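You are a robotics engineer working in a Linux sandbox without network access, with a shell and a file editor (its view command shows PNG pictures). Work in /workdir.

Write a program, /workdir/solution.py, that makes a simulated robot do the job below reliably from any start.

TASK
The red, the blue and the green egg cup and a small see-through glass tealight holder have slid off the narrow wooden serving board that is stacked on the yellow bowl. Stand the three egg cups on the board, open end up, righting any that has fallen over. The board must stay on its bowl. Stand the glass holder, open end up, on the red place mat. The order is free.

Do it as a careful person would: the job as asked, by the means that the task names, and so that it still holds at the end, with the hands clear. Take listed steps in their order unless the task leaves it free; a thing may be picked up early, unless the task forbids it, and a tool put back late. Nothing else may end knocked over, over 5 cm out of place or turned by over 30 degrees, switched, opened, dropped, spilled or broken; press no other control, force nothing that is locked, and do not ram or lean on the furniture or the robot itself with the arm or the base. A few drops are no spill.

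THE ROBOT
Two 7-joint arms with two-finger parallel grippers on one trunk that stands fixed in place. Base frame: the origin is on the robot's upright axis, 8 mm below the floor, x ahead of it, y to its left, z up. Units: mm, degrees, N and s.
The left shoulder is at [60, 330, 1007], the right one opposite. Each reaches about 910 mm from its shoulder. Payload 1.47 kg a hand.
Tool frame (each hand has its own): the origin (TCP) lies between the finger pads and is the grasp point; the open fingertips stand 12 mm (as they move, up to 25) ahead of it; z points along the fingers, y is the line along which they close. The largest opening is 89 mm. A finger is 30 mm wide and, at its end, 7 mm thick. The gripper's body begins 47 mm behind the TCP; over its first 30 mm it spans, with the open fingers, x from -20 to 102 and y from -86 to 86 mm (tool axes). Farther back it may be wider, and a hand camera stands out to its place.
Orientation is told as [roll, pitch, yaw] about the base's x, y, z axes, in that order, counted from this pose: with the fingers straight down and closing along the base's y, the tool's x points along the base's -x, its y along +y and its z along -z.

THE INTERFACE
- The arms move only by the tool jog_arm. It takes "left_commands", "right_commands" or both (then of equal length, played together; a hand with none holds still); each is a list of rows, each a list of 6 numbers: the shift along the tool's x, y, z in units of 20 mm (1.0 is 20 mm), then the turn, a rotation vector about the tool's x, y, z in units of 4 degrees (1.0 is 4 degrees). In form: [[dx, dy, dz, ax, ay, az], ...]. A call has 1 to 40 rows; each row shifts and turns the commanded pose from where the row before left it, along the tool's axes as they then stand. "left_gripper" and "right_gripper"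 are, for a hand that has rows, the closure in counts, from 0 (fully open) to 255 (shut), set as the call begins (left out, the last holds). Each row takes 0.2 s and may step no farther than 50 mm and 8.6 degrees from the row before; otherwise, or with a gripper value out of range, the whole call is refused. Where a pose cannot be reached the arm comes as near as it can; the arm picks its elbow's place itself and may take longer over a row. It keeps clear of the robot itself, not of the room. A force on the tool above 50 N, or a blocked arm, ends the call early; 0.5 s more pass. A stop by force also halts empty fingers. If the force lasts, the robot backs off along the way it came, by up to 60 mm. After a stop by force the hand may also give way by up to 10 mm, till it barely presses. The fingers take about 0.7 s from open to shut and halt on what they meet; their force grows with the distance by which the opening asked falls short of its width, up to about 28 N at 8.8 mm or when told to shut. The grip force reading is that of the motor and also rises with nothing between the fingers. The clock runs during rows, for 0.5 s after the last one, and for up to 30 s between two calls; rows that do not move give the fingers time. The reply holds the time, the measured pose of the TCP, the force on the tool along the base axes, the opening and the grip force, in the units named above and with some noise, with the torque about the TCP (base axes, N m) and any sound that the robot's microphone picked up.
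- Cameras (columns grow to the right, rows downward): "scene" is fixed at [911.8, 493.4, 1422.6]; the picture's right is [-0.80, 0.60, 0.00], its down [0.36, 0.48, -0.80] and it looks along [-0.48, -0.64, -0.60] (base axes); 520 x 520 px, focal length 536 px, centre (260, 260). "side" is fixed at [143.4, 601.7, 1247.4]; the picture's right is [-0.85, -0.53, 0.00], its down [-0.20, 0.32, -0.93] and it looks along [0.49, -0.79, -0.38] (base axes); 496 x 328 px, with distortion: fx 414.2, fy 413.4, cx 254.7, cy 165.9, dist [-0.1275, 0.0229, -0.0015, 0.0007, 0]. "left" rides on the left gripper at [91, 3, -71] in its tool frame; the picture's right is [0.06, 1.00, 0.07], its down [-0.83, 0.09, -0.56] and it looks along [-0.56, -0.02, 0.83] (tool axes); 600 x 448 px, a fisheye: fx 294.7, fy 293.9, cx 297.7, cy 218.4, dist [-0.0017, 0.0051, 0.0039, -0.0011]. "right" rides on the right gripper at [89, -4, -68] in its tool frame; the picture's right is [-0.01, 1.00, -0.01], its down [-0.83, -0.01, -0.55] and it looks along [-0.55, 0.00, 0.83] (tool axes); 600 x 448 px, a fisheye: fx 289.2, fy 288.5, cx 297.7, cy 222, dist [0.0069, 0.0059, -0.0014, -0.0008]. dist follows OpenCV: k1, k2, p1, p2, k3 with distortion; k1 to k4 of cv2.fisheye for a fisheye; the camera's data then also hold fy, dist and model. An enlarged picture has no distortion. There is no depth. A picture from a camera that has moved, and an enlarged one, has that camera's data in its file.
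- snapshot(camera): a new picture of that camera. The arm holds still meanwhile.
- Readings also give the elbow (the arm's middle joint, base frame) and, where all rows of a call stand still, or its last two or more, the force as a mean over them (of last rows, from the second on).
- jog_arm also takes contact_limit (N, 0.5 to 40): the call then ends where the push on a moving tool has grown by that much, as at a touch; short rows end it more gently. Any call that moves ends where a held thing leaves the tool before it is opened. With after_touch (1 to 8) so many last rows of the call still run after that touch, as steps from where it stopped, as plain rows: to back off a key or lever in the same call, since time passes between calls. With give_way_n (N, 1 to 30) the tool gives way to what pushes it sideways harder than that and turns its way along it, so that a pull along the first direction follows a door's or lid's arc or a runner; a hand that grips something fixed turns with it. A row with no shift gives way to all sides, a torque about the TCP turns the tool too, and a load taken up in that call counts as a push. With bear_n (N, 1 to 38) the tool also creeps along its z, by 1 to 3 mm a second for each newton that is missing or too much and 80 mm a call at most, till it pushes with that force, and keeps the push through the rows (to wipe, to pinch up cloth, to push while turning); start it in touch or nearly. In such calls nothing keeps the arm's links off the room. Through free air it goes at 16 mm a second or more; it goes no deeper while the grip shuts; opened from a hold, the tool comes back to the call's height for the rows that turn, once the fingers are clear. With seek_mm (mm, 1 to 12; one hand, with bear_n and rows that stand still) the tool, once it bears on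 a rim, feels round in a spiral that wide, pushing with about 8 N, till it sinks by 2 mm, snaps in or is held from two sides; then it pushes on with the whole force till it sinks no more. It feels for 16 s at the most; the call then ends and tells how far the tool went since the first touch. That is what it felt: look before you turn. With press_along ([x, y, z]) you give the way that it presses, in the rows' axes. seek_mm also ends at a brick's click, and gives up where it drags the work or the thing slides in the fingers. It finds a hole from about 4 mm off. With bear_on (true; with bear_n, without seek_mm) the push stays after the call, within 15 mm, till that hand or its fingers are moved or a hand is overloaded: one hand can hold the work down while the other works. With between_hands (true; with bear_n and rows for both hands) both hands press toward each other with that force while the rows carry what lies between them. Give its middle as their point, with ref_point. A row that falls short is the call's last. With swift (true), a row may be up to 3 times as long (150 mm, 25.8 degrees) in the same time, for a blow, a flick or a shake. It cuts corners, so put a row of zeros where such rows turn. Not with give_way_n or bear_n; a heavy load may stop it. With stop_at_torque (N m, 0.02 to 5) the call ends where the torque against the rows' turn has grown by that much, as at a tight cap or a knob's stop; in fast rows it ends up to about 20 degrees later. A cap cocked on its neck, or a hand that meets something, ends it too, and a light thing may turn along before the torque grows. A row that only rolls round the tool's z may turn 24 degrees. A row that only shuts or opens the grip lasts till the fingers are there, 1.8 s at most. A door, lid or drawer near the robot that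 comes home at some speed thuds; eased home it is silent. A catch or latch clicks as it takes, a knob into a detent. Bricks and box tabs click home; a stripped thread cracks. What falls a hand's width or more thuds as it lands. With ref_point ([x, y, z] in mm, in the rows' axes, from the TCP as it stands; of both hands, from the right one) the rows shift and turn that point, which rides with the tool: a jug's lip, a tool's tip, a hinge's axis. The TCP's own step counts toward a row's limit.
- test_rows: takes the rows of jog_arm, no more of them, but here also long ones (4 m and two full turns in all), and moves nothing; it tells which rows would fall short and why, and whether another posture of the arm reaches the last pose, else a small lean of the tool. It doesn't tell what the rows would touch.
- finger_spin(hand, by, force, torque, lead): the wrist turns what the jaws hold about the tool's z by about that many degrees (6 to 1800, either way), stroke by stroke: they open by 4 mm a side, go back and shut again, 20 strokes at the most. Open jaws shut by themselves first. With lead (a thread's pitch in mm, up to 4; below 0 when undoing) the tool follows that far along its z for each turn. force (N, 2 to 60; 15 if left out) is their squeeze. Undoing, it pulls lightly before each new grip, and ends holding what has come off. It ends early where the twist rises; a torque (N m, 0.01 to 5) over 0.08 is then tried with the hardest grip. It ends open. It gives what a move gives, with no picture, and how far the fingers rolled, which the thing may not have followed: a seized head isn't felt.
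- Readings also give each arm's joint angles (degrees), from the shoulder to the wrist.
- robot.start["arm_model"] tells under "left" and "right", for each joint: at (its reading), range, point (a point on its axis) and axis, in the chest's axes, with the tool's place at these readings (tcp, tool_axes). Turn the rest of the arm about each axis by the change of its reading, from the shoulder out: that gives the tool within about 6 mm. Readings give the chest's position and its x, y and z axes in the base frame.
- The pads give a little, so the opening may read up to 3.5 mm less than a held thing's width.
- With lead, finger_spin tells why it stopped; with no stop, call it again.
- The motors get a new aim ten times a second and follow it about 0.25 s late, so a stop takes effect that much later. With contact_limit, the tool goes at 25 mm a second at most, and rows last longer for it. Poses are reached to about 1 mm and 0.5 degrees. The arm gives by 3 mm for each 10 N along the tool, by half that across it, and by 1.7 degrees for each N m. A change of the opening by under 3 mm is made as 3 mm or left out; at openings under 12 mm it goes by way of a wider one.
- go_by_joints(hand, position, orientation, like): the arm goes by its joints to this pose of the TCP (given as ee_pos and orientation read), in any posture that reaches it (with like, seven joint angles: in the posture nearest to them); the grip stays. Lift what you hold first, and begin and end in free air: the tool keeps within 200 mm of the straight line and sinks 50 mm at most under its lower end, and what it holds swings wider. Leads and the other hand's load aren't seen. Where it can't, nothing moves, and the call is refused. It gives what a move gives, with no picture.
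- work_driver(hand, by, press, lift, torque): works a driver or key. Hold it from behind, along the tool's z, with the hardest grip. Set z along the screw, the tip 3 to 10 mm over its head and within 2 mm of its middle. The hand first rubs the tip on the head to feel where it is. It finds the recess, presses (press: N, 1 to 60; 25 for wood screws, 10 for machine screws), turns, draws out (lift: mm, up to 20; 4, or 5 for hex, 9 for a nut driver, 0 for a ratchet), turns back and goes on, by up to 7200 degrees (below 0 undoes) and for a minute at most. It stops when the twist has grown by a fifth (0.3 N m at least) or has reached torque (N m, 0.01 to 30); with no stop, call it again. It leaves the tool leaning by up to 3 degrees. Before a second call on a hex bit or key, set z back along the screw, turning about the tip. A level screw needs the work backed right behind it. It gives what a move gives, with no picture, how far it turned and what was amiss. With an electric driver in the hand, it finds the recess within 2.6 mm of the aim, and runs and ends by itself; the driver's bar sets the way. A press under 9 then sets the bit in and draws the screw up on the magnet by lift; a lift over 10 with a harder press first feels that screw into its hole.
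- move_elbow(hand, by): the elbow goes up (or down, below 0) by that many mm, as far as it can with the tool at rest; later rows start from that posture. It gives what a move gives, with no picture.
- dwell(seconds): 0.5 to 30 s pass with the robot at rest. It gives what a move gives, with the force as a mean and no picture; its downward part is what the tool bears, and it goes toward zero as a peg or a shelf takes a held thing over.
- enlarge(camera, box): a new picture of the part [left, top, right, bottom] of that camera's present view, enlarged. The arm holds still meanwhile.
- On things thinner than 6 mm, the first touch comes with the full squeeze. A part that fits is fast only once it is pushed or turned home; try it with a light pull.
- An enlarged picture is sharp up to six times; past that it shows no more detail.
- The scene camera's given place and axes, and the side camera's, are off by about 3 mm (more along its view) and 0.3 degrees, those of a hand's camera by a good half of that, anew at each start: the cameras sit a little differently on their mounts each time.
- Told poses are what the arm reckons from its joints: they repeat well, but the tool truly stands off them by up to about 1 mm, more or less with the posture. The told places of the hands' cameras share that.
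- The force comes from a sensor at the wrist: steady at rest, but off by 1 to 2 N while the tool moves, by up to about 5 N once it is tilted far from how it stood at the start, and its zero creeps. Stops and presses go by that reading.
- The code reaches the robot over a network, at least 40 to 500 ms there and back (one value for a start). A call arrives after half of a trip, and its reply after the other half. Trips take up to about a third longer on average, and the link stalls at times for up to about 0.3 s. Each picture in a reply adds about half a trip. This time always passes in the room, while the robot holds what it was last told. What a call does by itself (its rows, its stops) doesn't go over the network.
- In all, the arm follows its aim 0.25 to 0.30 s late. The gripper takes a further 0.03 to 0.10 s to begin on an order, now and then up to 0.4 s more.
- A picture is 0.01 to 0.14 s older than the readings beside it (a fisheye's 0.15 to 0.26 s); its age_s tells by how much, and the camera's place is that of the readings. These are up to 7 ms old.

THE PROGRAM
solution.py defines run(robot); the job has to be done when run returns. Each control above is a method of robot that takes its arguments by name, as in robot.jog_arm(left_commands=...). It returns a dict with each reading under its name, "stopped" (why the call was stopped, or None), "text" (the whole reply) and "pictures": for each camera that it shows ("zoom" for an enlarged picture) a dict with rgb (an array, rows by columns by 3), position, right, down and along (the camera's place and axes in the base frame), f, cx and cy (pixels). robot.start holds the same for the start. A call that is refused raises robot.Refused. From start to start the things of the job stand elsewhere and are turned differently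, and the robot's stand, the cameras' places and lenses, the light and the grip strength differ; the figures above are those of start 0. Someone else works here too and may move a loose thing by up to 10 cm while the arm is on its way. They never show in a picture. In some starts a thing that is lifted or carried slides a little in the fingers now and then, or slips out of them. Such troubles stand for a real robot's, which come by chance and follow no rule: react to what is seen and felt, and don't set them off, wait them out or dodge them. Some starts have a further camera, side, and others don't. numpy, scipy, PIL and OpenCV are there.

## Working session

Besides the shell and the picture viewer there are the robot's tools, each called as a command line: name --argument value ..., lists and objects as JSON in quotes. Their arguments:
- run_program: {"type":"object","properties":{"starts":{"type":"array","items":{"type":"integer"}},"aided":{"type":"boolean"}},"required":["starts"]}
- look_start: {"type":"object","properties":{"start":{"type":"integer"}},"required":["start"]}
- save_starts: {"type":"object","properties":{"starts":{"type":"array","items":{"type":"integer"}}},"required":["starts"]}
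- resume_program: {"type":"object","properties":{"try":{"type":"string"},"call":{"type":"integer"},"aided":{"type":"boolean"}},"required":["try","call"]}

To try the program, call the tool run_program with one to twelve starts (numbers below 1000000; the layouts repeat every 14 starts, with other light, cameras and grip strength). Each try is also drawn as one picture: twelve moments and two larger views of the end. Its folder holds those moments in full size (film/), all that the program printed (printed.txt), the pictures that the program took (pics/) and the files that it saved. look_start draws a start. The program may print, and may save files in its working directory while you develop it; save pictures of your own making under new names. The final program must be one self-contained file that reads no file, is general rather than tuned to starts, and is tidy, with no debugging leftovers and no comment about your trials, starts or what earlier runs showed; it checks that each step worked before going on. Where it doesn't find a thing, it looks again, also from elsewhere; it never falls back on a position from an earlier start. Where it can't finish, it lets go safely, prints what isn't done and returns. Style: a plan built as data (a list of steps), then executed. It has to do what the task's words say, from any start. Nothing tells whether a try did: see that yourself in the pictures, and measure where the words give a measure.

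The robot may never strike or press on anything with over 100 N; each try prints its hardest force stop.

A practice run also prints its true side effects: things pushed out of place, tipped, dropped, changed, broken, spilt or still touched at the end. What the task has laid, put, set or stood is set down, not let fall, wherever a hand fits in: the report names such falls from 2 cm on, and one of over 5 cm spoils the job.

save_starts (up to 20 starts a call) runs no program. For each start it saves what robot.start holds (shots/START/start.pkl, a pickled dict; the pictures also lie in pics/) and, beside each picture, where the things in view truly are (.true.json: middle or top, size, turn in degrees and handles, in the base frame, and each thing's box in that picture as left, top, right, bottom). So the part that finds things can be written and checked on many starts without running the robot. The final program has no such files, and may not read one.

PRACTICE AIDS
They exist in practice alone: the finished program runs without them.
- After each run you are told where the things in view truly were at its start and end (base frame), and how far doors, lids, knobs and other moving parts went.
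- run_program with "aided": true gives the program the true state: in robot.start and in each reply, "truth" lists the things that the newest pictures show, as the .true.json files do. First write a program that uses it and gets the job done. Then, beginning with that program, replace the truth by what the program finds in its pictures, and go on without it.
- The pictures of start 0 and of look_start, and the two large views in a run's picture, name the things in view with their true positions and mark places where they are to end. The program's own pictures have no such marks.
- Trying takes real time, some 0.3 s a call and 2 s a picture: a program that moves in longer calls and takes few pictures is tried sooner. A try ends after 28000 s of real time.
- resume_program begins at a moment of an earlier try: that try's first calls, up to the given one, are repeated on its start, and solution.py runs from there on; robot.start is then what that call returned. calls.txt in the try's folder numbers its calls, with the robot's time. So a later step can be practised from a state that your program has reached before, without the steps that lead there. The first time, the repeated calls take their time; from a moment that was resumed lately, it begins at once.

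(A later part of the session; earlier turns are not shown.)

View /workdir/view/scenes0.png

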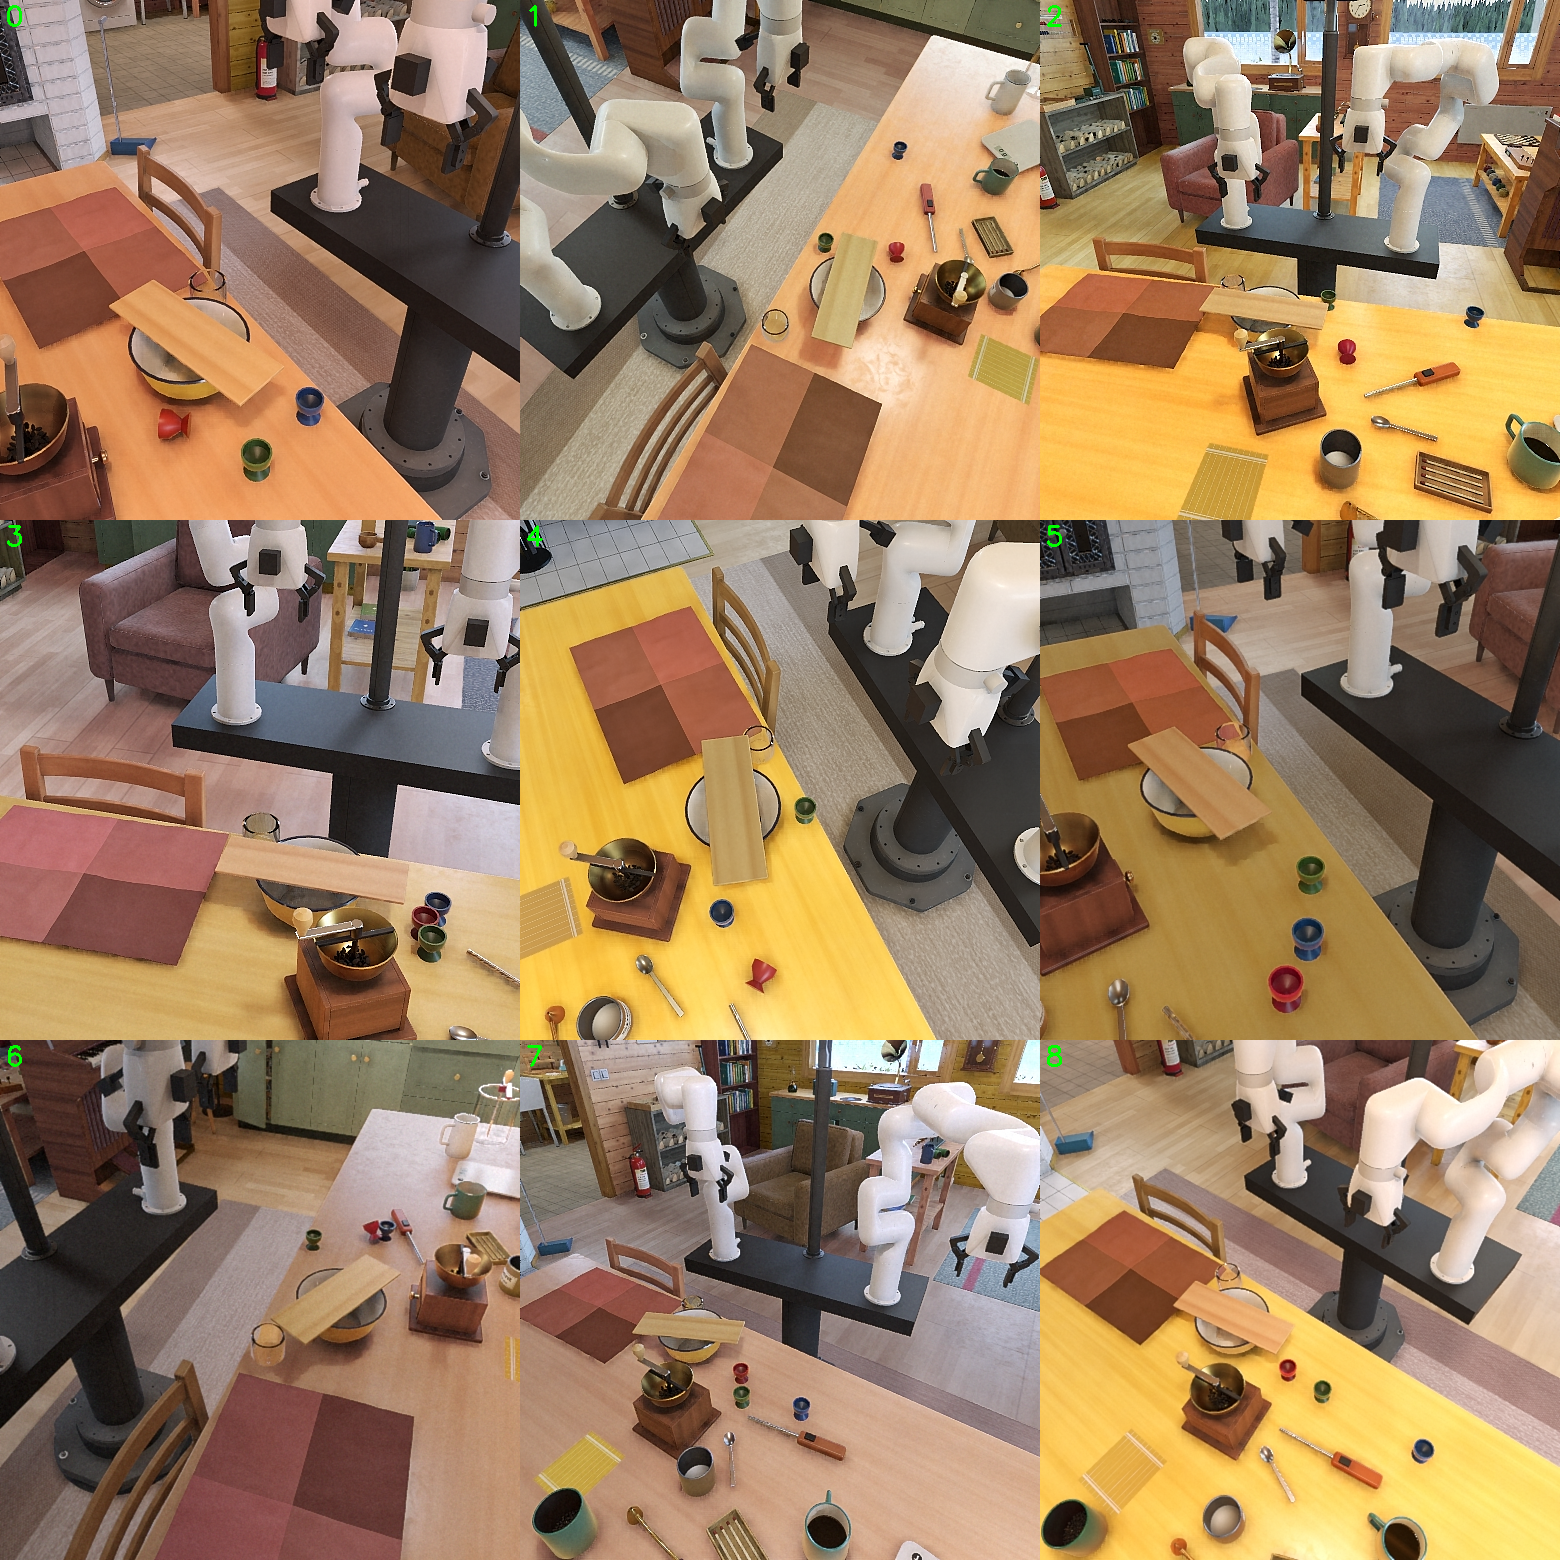

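View /workdir/view/scenes1.png

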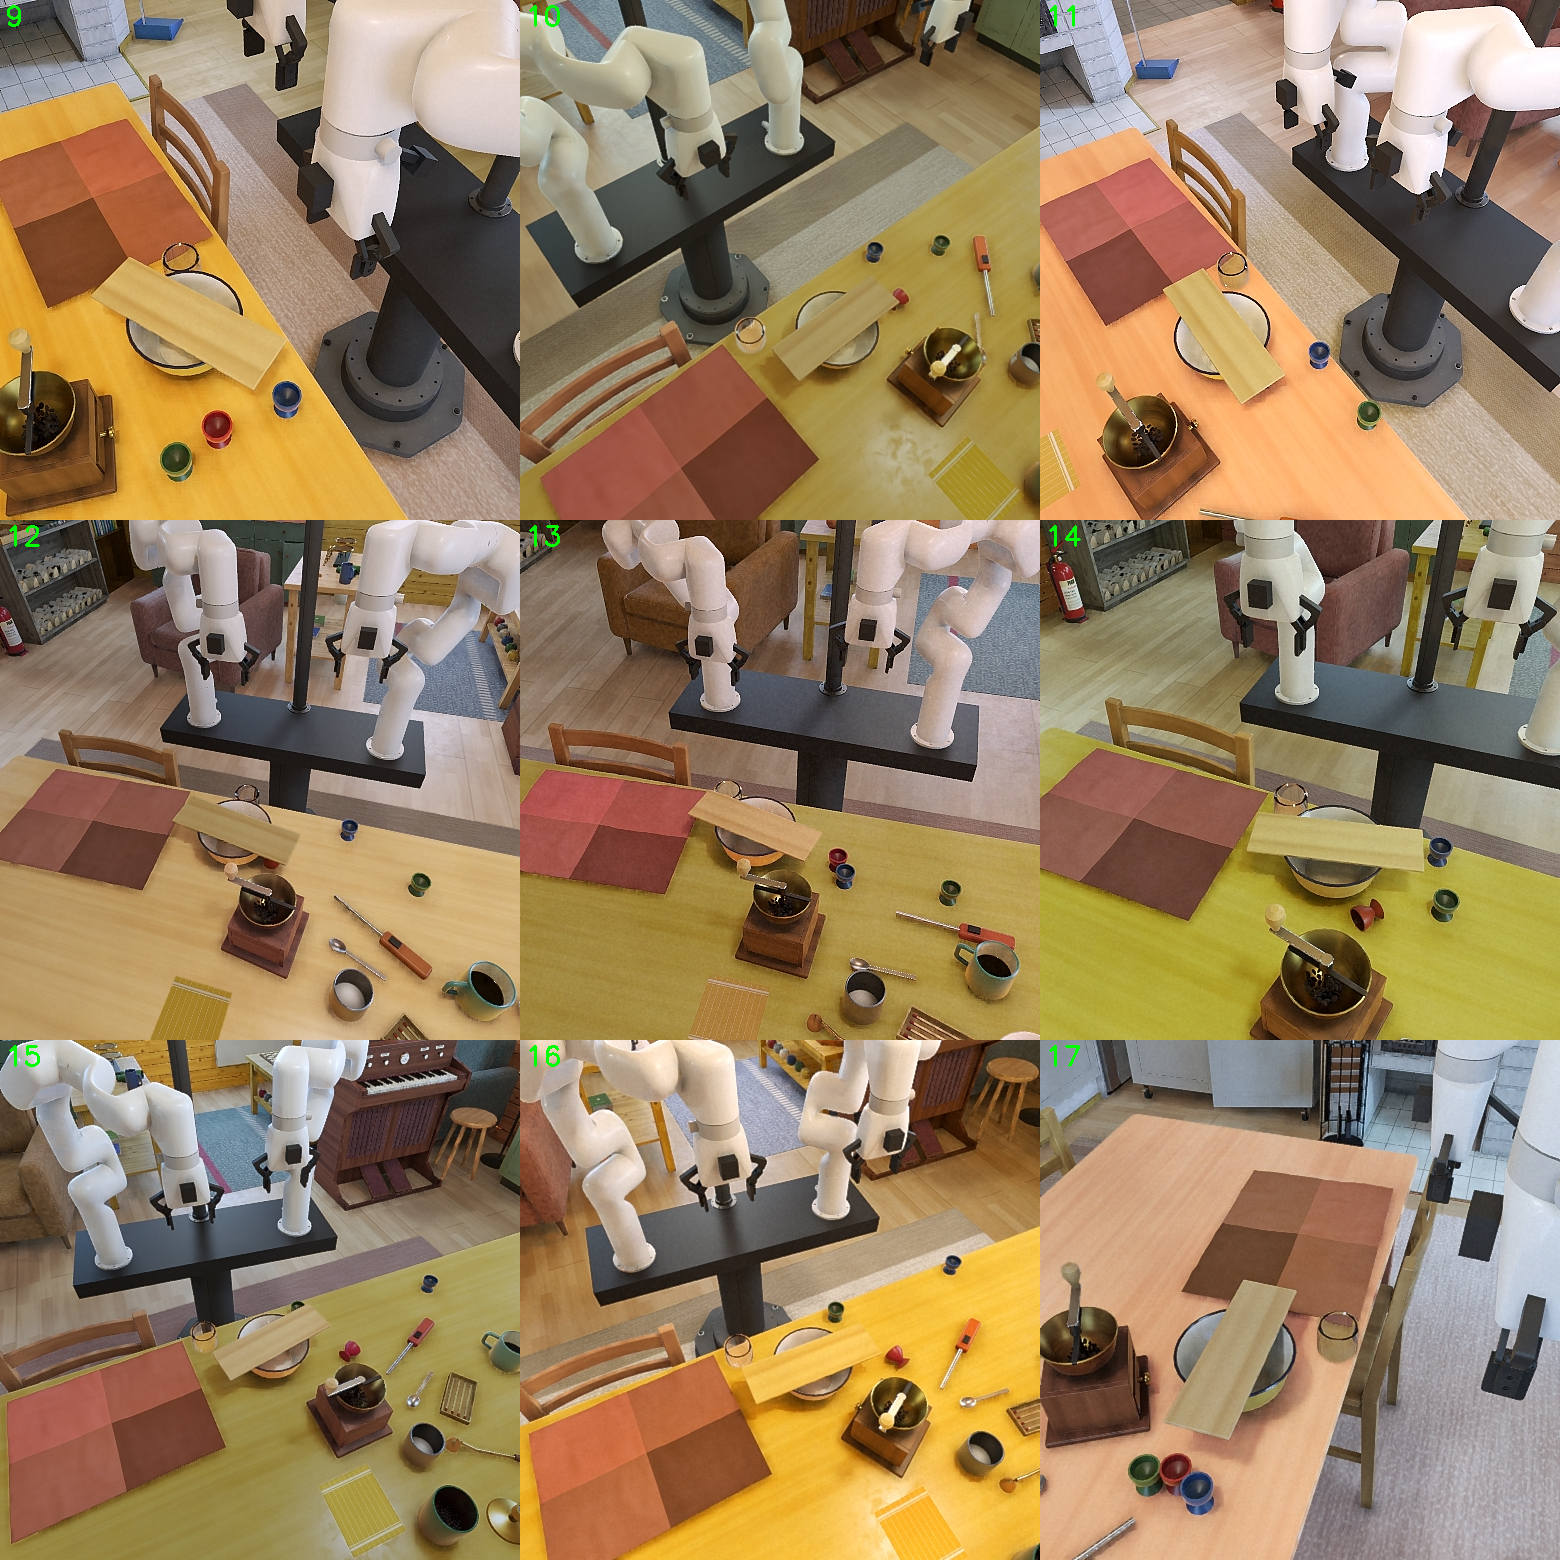

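```bash
mkdir -p /workdir/dev && cd /workdir && cat > dev/base.py <<'E'
import math, pickle, time
import numpy as np, cv2
from scipy.spatial.transform import Rotation as Rot
R0 = np.diag([-1.0, 1.0, -1.0])
def pose_of(r, hand):
    return np.array(r[hand+'_ee_pos'], float), Rot.from_euler('xyz', r[hand+'_orientation'], degrees=True).as_matrix() @ R0
def rpy(r,p,y): return Rot.from_euler('xyz',[r,p,y],degrees=True).as_matrix() @ R0
def rows_to(p0,Ra,p1,Rb,step=30,turn=7):
    w = Rot.from_matrix(Ra.T@Rb).as_rotvec()
    n = max(1,int(math.ceil(max(np.linalg.norm(p1-p0)/step, np.degrees(np.linalg.norm(w))/turn))))
    rows=[]; R=Ra.copy(); dR=Rot.from_rotvec(w/n).as_matrix()
    for i in range(n):
        rows.append([float(v) for v in np.r_[R.T@(p1-p0)/n/20, np.degrees(w)/n/4]]); R=R@dR
    return rows
def project(pic, P):
    P=np.asarray(P,float)-pic['position']
    x,y,z=P@pic['right'],P@pic['down'],P@pic['along']
    m=pic.get('model')
    if m=='fisheye':
        r=np.hypot(x,y)+1e-9; t=np.arctan2(r,z); k=pic['dist']; t2=t*t
        s=t*(1+t2*(k[0]+t2*(k[1]+t2*(k[2]+t2*k[3]))))/r
        u,v=x*s,y*s
    else:
        u,v=x/z,y/z
        if m=='radial':
            k1,k2,p1,p2,k3=pic['dist']; r2=u*u+v*v; g=1+r2*(k1+r2*(k2+r2*k3))
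            u,v=u*g+2*p1*u*v+p2*(r2+2*u*u), v*g+p1*(r2+2*v*v)+2*p2*u*v
    return np.stack([pic['cx']+pic['f']*u, pic['cy']+pic.get('fy',pic['f'])*v],-1)
class Ctl:
    def __init__(s,robot): s.robot=robot; s.r=robot.start; s.pics={}
    def move(s,hand,p,R,grip=None,**kw):
        p0,Ra=pose_of(s.r,hand); rows=rows_to(p0,Ra,np.array(p,float),R)
        while rows:
            a={hand+'_commands':rows[:40]}; rows=rows[40:]
            if grip is not None: a[hand+'_gripper']=grip
            t=time.time(); s.r=s.robot.jog_arm(**a,**kw)
        print(hand,'->',np.round(p),s.r[hand+'_ee_pos'],s.r[hand+'_orientation'],s.r[hand+'_joint angles'],s.r['stopped'],list(s.r['pictures']),round(time.time()-t,1),s.r['time'])
        return s.r
    def snap(s,cam,name):
        t=time.time(); r=s.robot.snapshot(camera=cam); s.pics[name]=r['pictures'][cam]; s.pics[name]['reading']={k:v for k,v in r.items() if k!='pictures'}; return s.pics[name]
    def zoom(s,cam,pic,P,rad,name):
        c=project(pic,P); h=pic['f']*rad/np.linalg.norm(np.array(P)-pic['position'])
        H,W=pic['rgb'].shape[:2]
        box=[int(max(0,c[0]-h)),int(max(0,c[1]-h)),int(min(W,c[0]+h)),int(min(H,c[1]+h))]
        try:
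            t=time.time(); r=s.robot.enlarge(camera=cam,box=box)
        except s.robot.Refused as e:
            print('refused',name,box,e); return
        z=r['pictures']['zoom']; z['reading']={k:v for k,v in s.r.items() if k!='pictures'}; s.pics[name]=z
        print(name,box,z['rgb'].shape,{k:v for k,v in z.items() if k not in('rgb','reading')},round(time.time()-t,1)); return z
E
cat dev/base.py > solution.py; cat >> solution.py <<'E'
def run(robot):
    c=Ctl(robot); P=robot.start['pictures']
    c.zoom('side',P['side'],[552,132,778],40,'side_blue')
    c.zoom('side',P['side'],[645,-44,798],170,'side_bowl')
    c.zoom('scene',P['scene'],[724,39,777],40,'scene_red')
    c.zoom('side',P['side'],[536,-168,787],55,'side_glass')
    r=c.move('left',[520,200,1050],rpy(0,0,0)); print(r['text'])
    p=c.snap('left','l1'); print(p['reading']['text'])
    c.zoom('left',p,[552,132,778],40,'l1_blue')
    c.zoom('left',p,[724,39,777],40,'l1_red')
    c.zoom('left',p,[645,-44,820],170,'l1_bowl')
    for i,(yaw,g) in enumerate([(-37,0),(53,0),(53,130),(53,255),(-37,255)]):
        c.move('left',[520,100,980],rpy(0,0,yaw),g)
        c.r=robot.dwell(seconds=1.0); print(c.r['left_gripper_width'],c.r['left_gripper_force'])
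        c.zoom('side',P['side'],[520,100,1090],170,f'side_g{i}')
        c.zoom('scene',P['scene'],[520,100,1090],170,f'scene_g{i}')
    p0,Ra=pose_of(c.r,'left')
    r=robot.test_rows(left_commands=rows_to(p0,Ra,np.array([760,0,800.]),rpy(0,0,-100),step=60,turn=20)); print({k:v for k,v in r.items() if k!='pictures'})
    r=robot.test_rows(left_commands=rows_to(p0,Ra,np.array([560,200,900.]),rpy(0,0,0),step=60,turn=20)); print({k:v for k,v in r.items() if k!='pictures'})
    pickle.dump(c.pics,open('pics.pkl','wb'))
E
```

```text
(no output)
```

run_program --starts '[0]' --aided true

```text
start 0: the program ran to its end; ended at 25 s after 31 calls; force stops 0; side effects: votive lies mostly off the cloth; picture: runs/002_start0/film.png
truly, at the start (base frame, mm): egg cup middle [666.0, 156.0, 778.0], turned 135.0 degrees; serving board middle [643.0, -43.0, 841.0], turned 101.0 degrees; egg cup middle [552.0, 132.0, 778.0], turned 146.0 degrees; egg cup middle [724.0, 39.0, 777.0], turned 51.0 degrees; tealight holder middle [536.0, -168.0, 787.0], turned -99.0 degrees; place mat middle [658.0, -461.0, 759.0], its own corners [[495.0, -235.0, 759.0], [488.0, -682.0, 759.0], [821.0, -687.0, 759.0], [828.0, -240.0, 759.0]], 100% lying open
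truly, at the end (base frame, mm): egg cup middle [666.0, 156.0, 778.0], turned 135.0 degrees; serving board middle [643.0, -43.0, 841.0], turned 101.0 degrees; egg cup middle [552.0, 132.0, 778.0], turned 146.0 degrees; egg cup middle [724.0, 39.0, 777.0], turned 51.0 degrees; tealight holder middle [536.0, -168.0, 787.0], turned -99.0 degrees; place mat middle [658.0, -461.0, 759.0], its own corners [[495.0, -235.0, 759.0], [488.0, -682.0, 759.0], [821.0, -687.0, 759.0], [828.0, -240.0, 759.0]], 100% lying open; enamel bowl middle [645.0, -44.0, 798.0], turned -82.0 degrees; coffee mill crank middle [891.0, -31.0, 942.0], turned to -0.0 degrees (shut 0.0, open 360.0); coffee mill drawer middle [891.0, 23.0, 785.0], slid to 0.0 (shut 0.0, open 85.0); coffee mill middle [904.0, 19.0, 834.0], turned -104.0 degrees
truly, parts that move: coffee mill crank turns from 0 (shut) to 360 (open) degrees: -0 at the start, -0 to -0 on the way, -0 at the end; coffee mill drawer slides from 0 (shut) to 85 (open) mm: 0 at the start, 0 to 0 on the way, 0 at the end
0]], 'lies_open': 1.0}, {'name': 'enamel bowl', 'centre': [645.0, -44.0, 798.0], 'size': [180.0, 171.0, 81.0], 'yaw': -82.0, 'tilt': 0, 'foot_top_z': [758.0, 839.0]}, {'name': 'coffee mill crank', 'centre': [891.0, -31.0, 942.0], 'handles': [[885.0, -53.0, 956.0]], 'moves': 'turns', 'axis': [0.0, 0.0, -1.0], 'pivot': [904.0, 19.0, 910.0], 'now': -0.0, 'shut_open': [0.0, 360.0]}, {'name': 'coffee mill drawer', 'centre': [891.0, 23.0, 785.0], 'handles': [[828.0, 39.0, 793.0]], 'moves': 'slides', 'axis': [-0.97, 0.25, 0.0], 'now': 0.0, 'shut_open': [0.0, 85.0]}, {'name': 'coffee mill', 'centre': [904.0, 19.0, 834.0], 'size': [150.0, 150.0, 152.0], 'yaw': -104.0, 'tilt': 0, 'foot_top_z': [758.0, 910.0]}]}
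{'stopped': None, 'text': 'every row is in reach', 'every row is in reach': '', 'truth': [{'name': 'egg cup', 'centre': [666.0, 156.0, 778.0], 'size': [42.0, 42.0, 41.0], 'yaw': 135.0, 'tilt': 0, 'foot_top_z': [758.0, 799.0]}, {'name': 'serving board', 'centre': [643.0, -43.0, 841.0], 'size': [296.0, 92.0, 6.0], 'yaw': 101.0, 'tilt': 0, 'foot_top_z': [839.0, 844.0]}, {'name': 'egg cup', 'centre': [552.0, 132.0, 778.0], 'size': [42.0, 42.0, 41.0], 'yaw': 146.0, 'tilt': 0, 'foot_top_z': [758.0, 799.0]}, {'name': 'egg cup', 'centre': [724.0, 39.0, 777.0], 'size': [42.0, 42.0, 41.0], 'yaw': 51.0, 'tilt': 88, 'foot_top_z': [748.0, 805.0]}, {'name': 'tealight holder', 'centre': [536.0, -168.0, 787.0], 'size': [68.0, 68.0, 58.0], 'yaw': -99.0, 'tilt': 0, 'foot_top_z': [758.0, 816.0]}, {'name': 'place mat', 'centre': [658.0, -461.0, 759.0], 'corners': [[821.0, -687.0, 759.0], [828.0, -240.0, 759.0], [495.0, -235.0, 759.0], [488.0, -682.0, 759.0]], 'top_z': 759.0, 'own_corners': [[495.0, -235.0, 759.0], [488.0, -682.0, 759.0], [821.0, -687.0, 759.0], [828.0, -240.0, 759.0]], 'lies_open': 1.0}, {'name': 'enamel bowl', 'centre': [645.0, -44.0, 798.0], 'size': [180.0, 171.0, 81.0], 'yaw': -82.0, 'tilt': 0, 'foot_top_z': [758.0, 839.0]}, {'name': 'coffee mill crank', 'centre': [891.0, -31.0, 942.0], 'handles': [[885.0, -53.0, 956.0]], 'moves': 'turns', 'axis': [0.0, 0.0, -1.0], 'pivot': [904.0, 19.0, 910.0], 'now': -0.0, 'shut_open': [0.0, 360.0]}, {'name': 'coffee mill drawer', 'centre': [891.0, 23.0, 785.0], 'handles': [[828.0, 39.0, 793.0]], 'moves': 'slides', 'axis': [-0.97, 0.25, 0.0], 'now': 0.0, 'shut_open': [0.0, 85.0]}, {'name': 'coffee mill', 'centre': [904.0, 19.0, 834.0], 'size': [150.0, 150.0, 152.0], 'yaw': -104.0, 'tilt': 0, 'foot_top_z': [758.0, 910.0]}]}
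```

```bash
cd /workdir; ls runs/002_start0 runs/002_start0/pics | head -40; cut -c1-420 runs/002_start0/printed.txt | grep -v "^s[a-z]*_g" | head -70; head -12 runs/002_start0/calls.txt | cut -c1-200
cat > dev/mont.py <<'E'
import pickle,sys,cv2,numpy as np
def montage(ims,names,out,cols=3,size=500):
    T=[]
    for im,n in zip(ims,names):
        h,w=im.shape[:2]; s=size/max(h,w); t=np.zeros((size,size,3),np.uint8)
        r=cv2.resize(im[:,:,::-1],(int(w*s),int(h*s)),interpolation=cv2.INTER_AREA); t[:r.shape[0],:r.shape[1]]=r
        cv2.putText(t,str(n),(4,16),0,0.5,(0,255,0),1); T.append((t,r.shape[0]))
    H=max(h for _,h in T); T=[t[:H] for t,_ in T]
    while len(T)%cols: T.append(np.zeros_like(T[0]))
    cv2.imwrite(out,np.vstack([np.hstack(T[i:i+cols]) for i in range(0,len(T),cols)]))
if __name__=='__main__':
    P=pickle.load(open(sys.argv[1],'rb')); names=sys.argv[5:]
    montage([P[n]['rgb'] for n in names],names,sys.argv[2],int(sys.argv[3]),int(sys.argv[4]))
E
python3 dev/mont.py runs/002_start0/pics.pkl view/a.png 4 400 side_blue side_bowl scene_red side_glass l1 l1_blue l1_red l1_bowl
python3 dev/mont.py runs/002_start0/pics.pkl view/b.png 3 500 side_g0 side_g1 side_g2 scene_g0 scene_g1 scene_g2
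```

```text
runs/002_start0:
calls.txt
film
film.png
pics
pics.pkl
printed.txt
solution.py

runs/002_start0/pics:
000_left.json
000_left.png
000_right.json
000_right.png
000_scene.json
000_scene.png
000_side.json
000_side.png
001_zoom.json
001_zoom.png
002_zoom.json
002_zoom.png
003_zoom.json
003_zoom.png
004_zoom.json
004_zoom.png
006_left.json
006_left.png
007_zoom.json
007_zoom.png
008_zoom.json
008_zoom.png
009_zoom.json
009_zoom.png
013_zoom.json
013_zoom.png
014_zoom.json
014_zoom.png
018_zoom.json
018_zoom.png
side_blue [179, 255, 222, 298] (324, 496, 3) {'position': array([ 143.4,  601.7, 1247.4]), 'right': array([-0.8487, -0.5289,  0.    ]), 'down': array([-0.1995,  0.3201, -0.9261]), 'along': array([ 0.4898, -0.786 , -0.3772]), 'f': 2983.4, 'cx': 644.7, 'cy': -648.1, 'age_s': 0.12} 0.6
side_bowl [141, 139, 292, 290] (324, 496, 3) {'position': array([ 143.4,  601.7, 1247.4]), 'right': array([-0.8487, -0.5289,  0.    ]), 'down': array([-0.1995,  0.3201, -0.9261]), 'along': array([ 0.4898, -0.786 , -0.3772]), 'f': 869.4, 'cx': 330.4, 'cy': 57.0, 'age_s': 0.13} 0.5
scene_red [148, 394, 201, 447] (520, 520, 3) {'position': array([ 911.8,  493.4, 1422.6]), 'right': array([-0.8005,  0.5994,  0.    ]), 'down': array([ 0.3598,  0.4805, -0.7998]), 'along': array([-0.4794, -0.6402, -0.6003]), 'f': 5257.8, 'cx': 1098.9, 'cy': -1314.7, 'age_s': 0.111} 0.5
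left -> [ 520  200 1050] [519.9, 201.2, 1049.8] [-0.1, -0.1, 0.0] [45.0, -0.5, -29.2, 103.9, -0.2, 76.5, -164.2] None [] 3.4 2.6
time: 2.6
left_ee_pos: [519.9, 201.2, 1049.8]
left_orientation: [-0.1, -0.1, 0.0]
left_contact_force: [-0.5, -0.1, 0.2]
left_wrist_torque: [0.02, -0.08, 0.0]
left_gripper_width: 88.8
left_gripper_force: 0.1
left_joint angles: [45.0, -0.5, -29.2, 103.9, -0.2, 76.5, -164.2]
left_elbow: [109.1, 318.2, 1300.1]
right_ee_pos: [358.5, -157.4, 1162.6]
right_orientation: [0.0, 0.0, 0.0]
right_contact_force: [-0.1, 0.1, 0.0]
right_wrist_torque: [-0.01, -0.02, 0.0]
right_gripper_width: 88.8
right_gripper_force: 0.0
right_joint angles: [66.6, -26.0, -25.5, 106.5, -11.0, 97.2, -138.0]
right_elbow: [47.0, -418.0, 1290.8]
left joints allow a turn about the tool's z of: [10.0, -330.0]
chest position: [0.1, 0.1, 1007.0]
chest axes: [[1.0, 0.0, 0.0], [0.0, 1.0, 0.0], [0.0, 0.0, 1.0]]
taken
l1_blue [222, 111, 286, 174] (600, 600, 3) {'position': array([ 427.2,  202.6, 1120.4]), 'right': array([-0.0576,  0.9959, -0.0698]), 'down': array([0.8262, 0.0868, 0.5567]), 'along': array([ 0.5604, -0.0257, -0.8278]), 'f': 2238.3, 'cx': 653.3, 'cy': 908.9, 'age_s': 0.23} 0.8
l1_red [175, 218, 224, 267] (600, 600, 3) {'position': array([ 427.1,  202.4, 1120.3]), 'right': array([-0.0574,  0.996 , -0.0697]), 'down': array([0.8262, 0.0866, 0.5568]), 'along': array([ 0.5605, -0.0257, -0.8277]), 'f': 2238.3, 'cx': 1085.9, 'cy': 102.7, 'age_s': 0.25} 0.8
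l1_bowl [19, 99, 244, 324] (600, 600, 3) {'position': array([ 427. ,  202.4, 1120.3]), 'right': array([-0.0573,  0.996 , -0.0697]), 'down': array([0.8261, 0.0865, 0.5569]), 'along': array([ 0.5606, -0.0257, -0.8277]), 'f': 454.9, 'cx': 683.6, 'cy': 319.5, 'age_s': 0.236} 1.1
left -> [520 100 980] [520.4, 99.6, 979.6] [0.0, 0.0, -36.8] [141.3, -62.4, -77.7, 100.1, -60.6, 96.0, -150.9] None [] 5.4 6.8
88.8 0.0
left -> [520 100 980] [520.3, 100.1, 980.6] [0.2, -0.1, 53.2] [138.8, -48.7, -86.1, 101.2, -48.7, 85.8, -67.0] None [] 4.8 11.8
88.8 0.1
left -> [520 100 980] [520.0, 99.9, 980.1] [0.0, -0.1, 53.0] [138.5, -48.7, -85.9, 101.5, -48.8, 85.5, -67.1] None [] 1.8 14.9
43.2 0.1
left -> [520 100 980] [520.2, 100.4, 980.0] [0.0, 0.1, 53.0] [138.4, -48.9, -85.9, 101.5, -48.8, 85.5, -67.3] None [] 2.2 18.0
0.0 22.3
left -> [520 100 980] [519.5, 99.6, 979.7] [-0.1, -0.1, -37.2] [141.1, -62.6, -77.5, 100.4, -60.6, 95.9, -151.1] None [] 5.8 23.1
0.0 22.9
{'stopped': None, 'text': 'left hand would fall short: row 3, 4, 5, 6 (row 3: joint 7 at its end (1 is at the shoulder); short by 52.0 mm and 10.0 degrees; no clear posture reaches the last pose from here; it does with the tool turned by [-5.0, -30.0, 0.0] degrees about the base axes)', 'left hand would fall short': 'row 3, 4, 5, 6 (row 3: joint 7 at its end (1 is at the shoulder); short by 52.0 mm and 10.0 degrees; 
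{'stopped': None, 'text': 'every row is in reach', 'every row is in reach': '', 'truth': [{'name': 'egg cup', 'centre': [666.0, 156.0, 778.0], 'size': [42.0, 42.0, 41.0], 'yaw': 135.0, 'tilt': 0, 'foot_top_z': [758.0, 799.0]}, {'name': 'serving board', 'centre': [643.0, -43.0, 841.0], 'size': [296.0, 92.0, 6.0], 'yaw': 101.0, 'tilt': 0, 'foot_top_z': [839.0, 844.0]}, {'name': 'egg cup', 'centre': [552.0, 132.0, 778.0
1 0.1 s enlarge
2 0.2 s enlarge
3 0.3 s enlarge
4 0.4 s enlarge
5 2.6 s jog_arm
6 2.7 s snapshot
7 2.8 s enlarge
8 2.9 s enlarge
9 3.0 s enlarge
10 6.8 s jog_arm
11 8.3 s dwell
12 8.4 s enlarge
```

View /workdir/view/a.png

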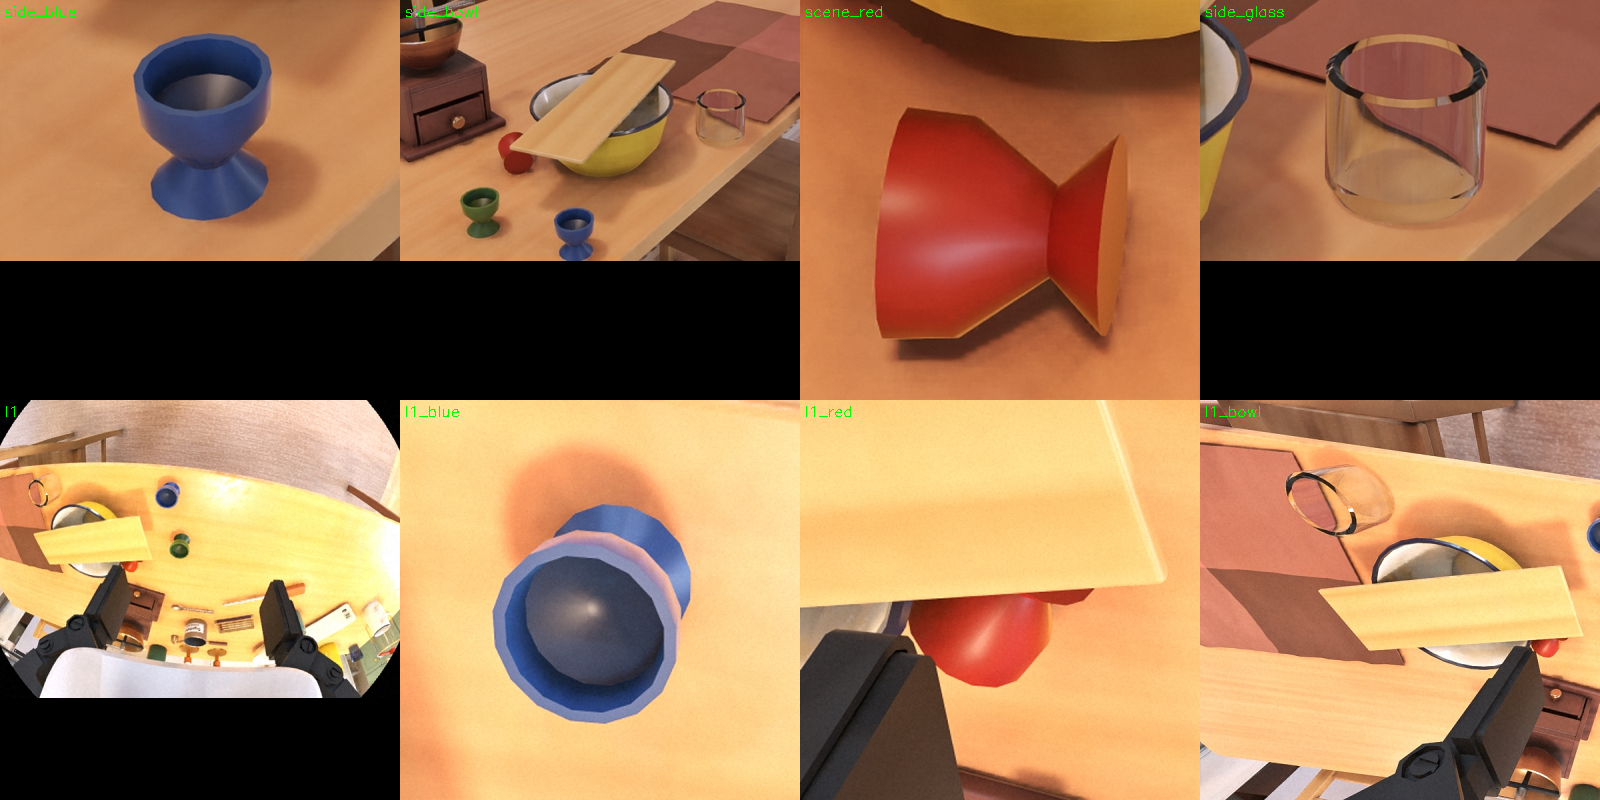

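View /workdir/view/b.png

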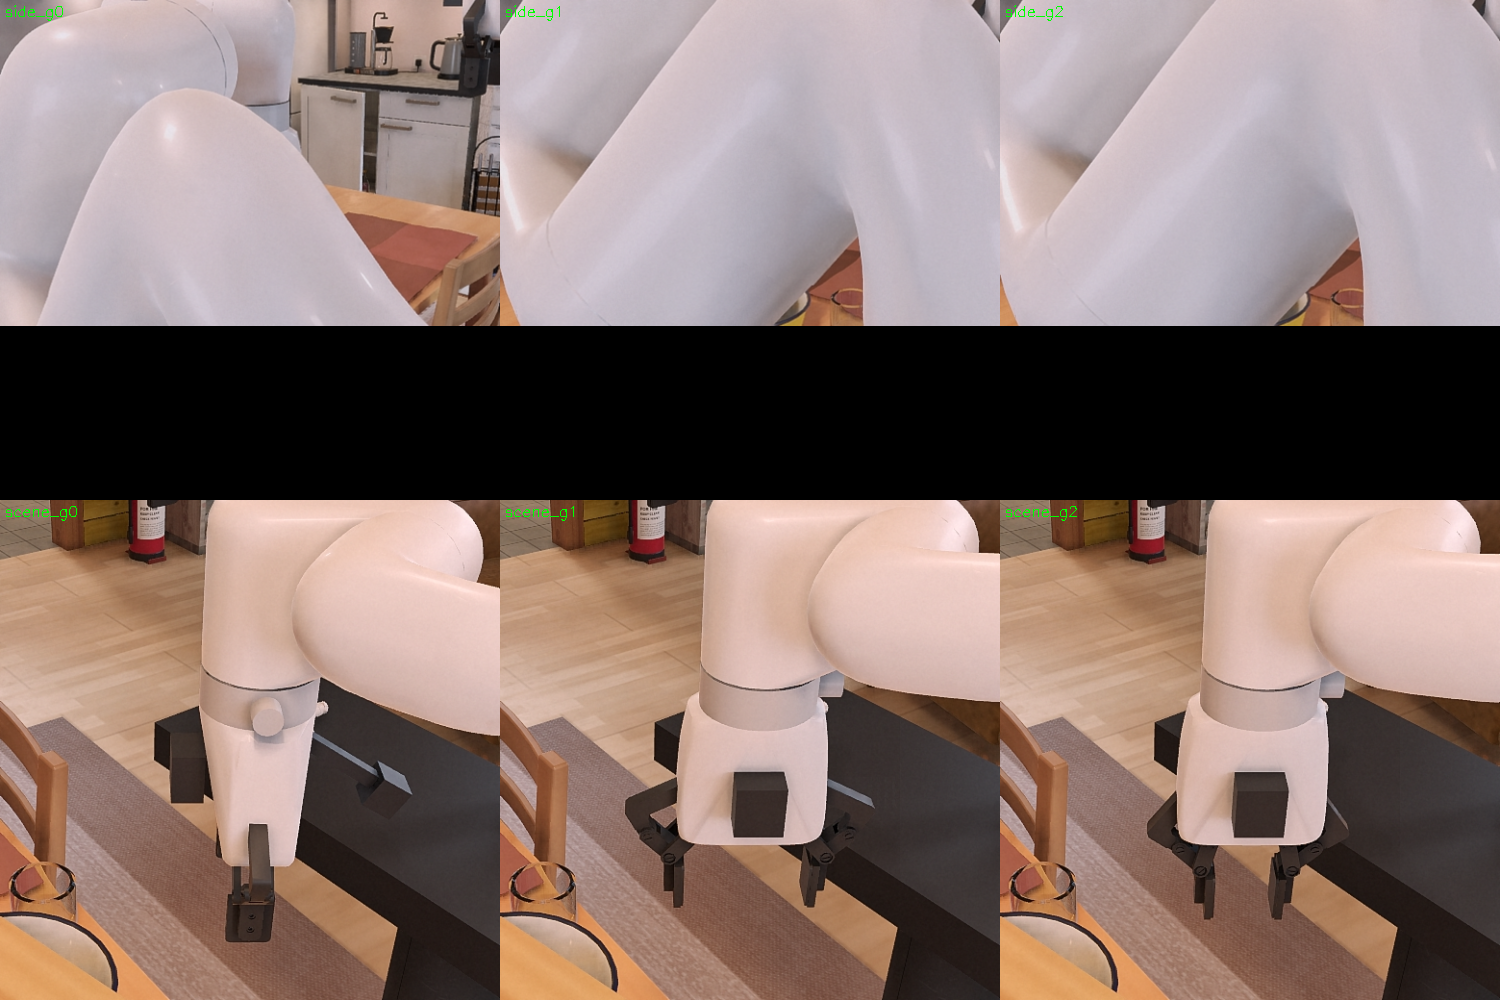

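```bash
cd /workdir && cat dev/base.py > solution.py; cat >> solution.py <<'E'
def run(robot):
    c=Ctl(robot); P=robot.start['pictures']
    cam=P['scene']['position']; mid=np.array([500,130,1060.])
    ray=(mid-cam)/np.linalg.norm(mid-cam)
    z=np.array([0,0,-1.]); z-=ray*(z@ray); z/=np.linalg.norm(z)
    def frame(x): return np.stack([x,np.cross(z,x),z],1)
    c.move('right',[358,-350,1160],rpy(0,0,0))
    for name,x,g in [('f0',ray,0),('f1',ray,100),('f2',ray,255),('s2',np.cross(ray,z),255),('s0',np.cross(ray,z),0),('b0',-ray,0)]:
        c.move('left',mid+60*z,frame(x),g)
        c.r=robot.dwell(seconds=1.0); print(c.r['left_gripper_width'],c.r['left_gripper_force'],c.r['left_contact_force'])
        c.zoom('scene',P['scene'],mid-30*z,135,name)
        if name[0]=='f': c.zoom('scene',P['scene'],mid+30*z,70,name+'z')
    pickle.dump(c.pics,open('pics.pkl','wb'))
E
sed -i 's/        print(name,box,z\[.rgb.\].shape.*; return z/        return z/' solution.py dev/base.py
```

```text
(no output)
```

run_program --starts '[0]'

```text
start 0: the program ran to its end; ended at 24 s after 22 calls; force stops 0; side effects: votive lies mostly off the cloth; picture: runs/003_start0/film.png
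truly, at the start (base frame, mm): egg cup middle [666.0, 156.0, 778.0], turned 135.0 degrees; serving board middle [643.0, -43.0, 841.0], turned 101.0 degrees; egg cup middle [552.0, 132.0, 778.0], turned 146.0 degrees; egg cup middle [724.0, 39.0, 777.0], turned 51.0 degrees; tealight holder middle [536.0, -168.0, 787.0], turned -99.0 degrees; place mat middle [658.0, -461.0, 759.0], its own corners [[495.0, -235.0, 759.0], [488.0, -682.0, 759.0], [821.0, -687.0, 759.0], [828.0, -240.0, 759.0]], 100% lying open
truly, at the end (base frame, mm): egg cup middle [666.0, 156.0, 778.0], turned 135.0 degrees; serving board middle [643.0, -43.0, 841.0], turned 101.0 degrees; egg cup middle [552.0, 132.0, 778.0], turned 146.0 degrees; egg cup middle [724.0, 39.0, 777.0], turned 51.0 degrees; tealight holder middle [536.0, -168.0, 787.0], turned -99.0 degrees; place mat middle [658.0, -461.0, 759.0], its own corners [[495.0, -235.0, 759.0], [488.0, -682.0, 759.0], [821.0, -687.0, 759.0], [828.0, -240.0, 759.0]], 100% lying open; enamel bowl middle [645.0, -44.0, 798.0], turned -82.0 degrees; coffee mill crank middle [891.0, -31.0, 942.0], turned to -0.0 degrees (shut 0.0, open 360.0); coffee mill drawer middle [891.0, 23.0, 785.0], slid to 0.0 (shut 0.0, open 85.0)
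truly, parts that move: coffee mill crank turns from 0 (shut) to 360 (open) degrees: -0 at the start, -0 to -0 on the way, -0 at the end; coffee mill drawer slides from 0 (shut) to 85 (open) mm: 0 at the start, 0 to 0 on the way, 0 at the end
right -> [ 358 -350 1160] [357.9, -349.8, 1159.7] [0.1, 0.0, 0.0] [58.5, -43.9, -34.1, 112.0, -23.6, 105.1, -154.1] None [] 3.2 2.0
left -> [ 525.  152. 1010.] [524.8, 152.0, 1010.0] [0.1, -33.3, 41.5] [42.6, -2.9, -8.9, 119.3, -38.2, 60.4, -86.3] None [] 3.2 4.2
88.8 0.1 [-0.2, -0.2, 0.1]
left -> [ 525.  152. 1010.] [525.0, 152.5, 1009.8] [-0.4, -33.4, 41.6] [42.5, -3.2, -9.0, 119.8, -38.5, 59.7, -86.1] None [] 1.2 6.8
54.0 0.0 [0.0, 0.0, 0.1]
left -> [ 525.  152. 1010.] [525.2, 151.9, 1010.2] [0.0, -33.6, 41.5] [42.6, -2.9, -8.9, 119.4, -38.6, 60.2, -86.0] None [] 2.1 9.9
0.0 22.7 [-0.2, -0.2, 0.3]
left -> [ 525.  152. 1010.] [524.7, 151.9, 1010.1] [-33.6, -0.1, 131.6] [39.6, -2.8, -5.9, 119.4, -38.4, 60.3, 3.9] None [] 5.3 14.9
0.0 21.7 [0.2, -0.1, 0.0]
left -> [ 525.  152. 1010.] [525.0, 152.4, 1010.2] [-33.3, 0.1, 131.4] [39.5, -3.1, -6.0, 119.6, -38.1, 59.9, 3.5] None [] 1.6 17.5
88.8 0.1 [0.1, 0.0, 0.1]
left -> [ 525.  152. 1010.] [524.2, 150.5, 1009.9] [-0.3, 33.5, -138.4] [36.7, -2.6, -2.9, 119.1, -38.1, 60.6, 93.9] None [] 5.0 22.4
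88.8 0.1 [0.0, -0.1, 0.2]
```

```bash
cd /workdir && cat > /tmp/g.py <<'E'
import sys; sys.path.insert(0,'dev')
from base import *
P=pickle.load(open('runs/003_start0/pics.pkl','rb'))
def rect(n,ax,u0,u1,v0,v1,s):
    p,R=pose_of(P[n]['reading'],'left')
    U,V=np.meshgrid(np.arange(u0,u1,1/s),np.arange(v0,v1,1/s))
    X=p+U[...,None]*R[:,ax]+V[...,None]*R[:,2]
    m=project(P[n],X).astype(np.float32)-0.5
    im=cv2.remap(P[n]['rgb'][:,:,::-1],m[...,0],m[...,1],cv2.INTER_CUBIC)
    im=(255*(im/255.)**0.7).astype(np.uint8); o=im.copy()
    for u in range(u0,u1,10):
        cv2.line(o,(int((u-u0)*s),0),(int((u-u0)*s),9999),(0,255,0) if u%50 else (0,0,255),1)
    for v in range(v0,v1,10):
        cv2.line(o,(0,int((v-v0)*s)),(9999,int((v-v0)*s)),(0,255,0) if v%50 else (0,0,255),1)
    im=cv2.addWeighted(im,0.7,o,0.3,0)
    for u in range(u0,u1,10):
        if u%50==0: cv2.putText(im,str(u),(int((u-u0)*s),12),0,0.45,(255,0,0),1)
    for v in range(v0,v1,10):
        if v%50==0: cv2.putText(im,str(v),(0,int((v-v0)*s)),0,0.45,(255,0,0),1)
    return im
a=np.hstack([rect('s0',0,-80,120,-200,40,3),rect('b0',1,-100,100,-200,40,3)])
b=np.hstack([rect(n,1,-10,90,-90,30,4) for n in ('f0','f1z','f2z')])
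cv2.imwrite('view/a.png',np.vstack([a,b]))
E
python3 /tmp/g.py
```

```text
(no output)
```

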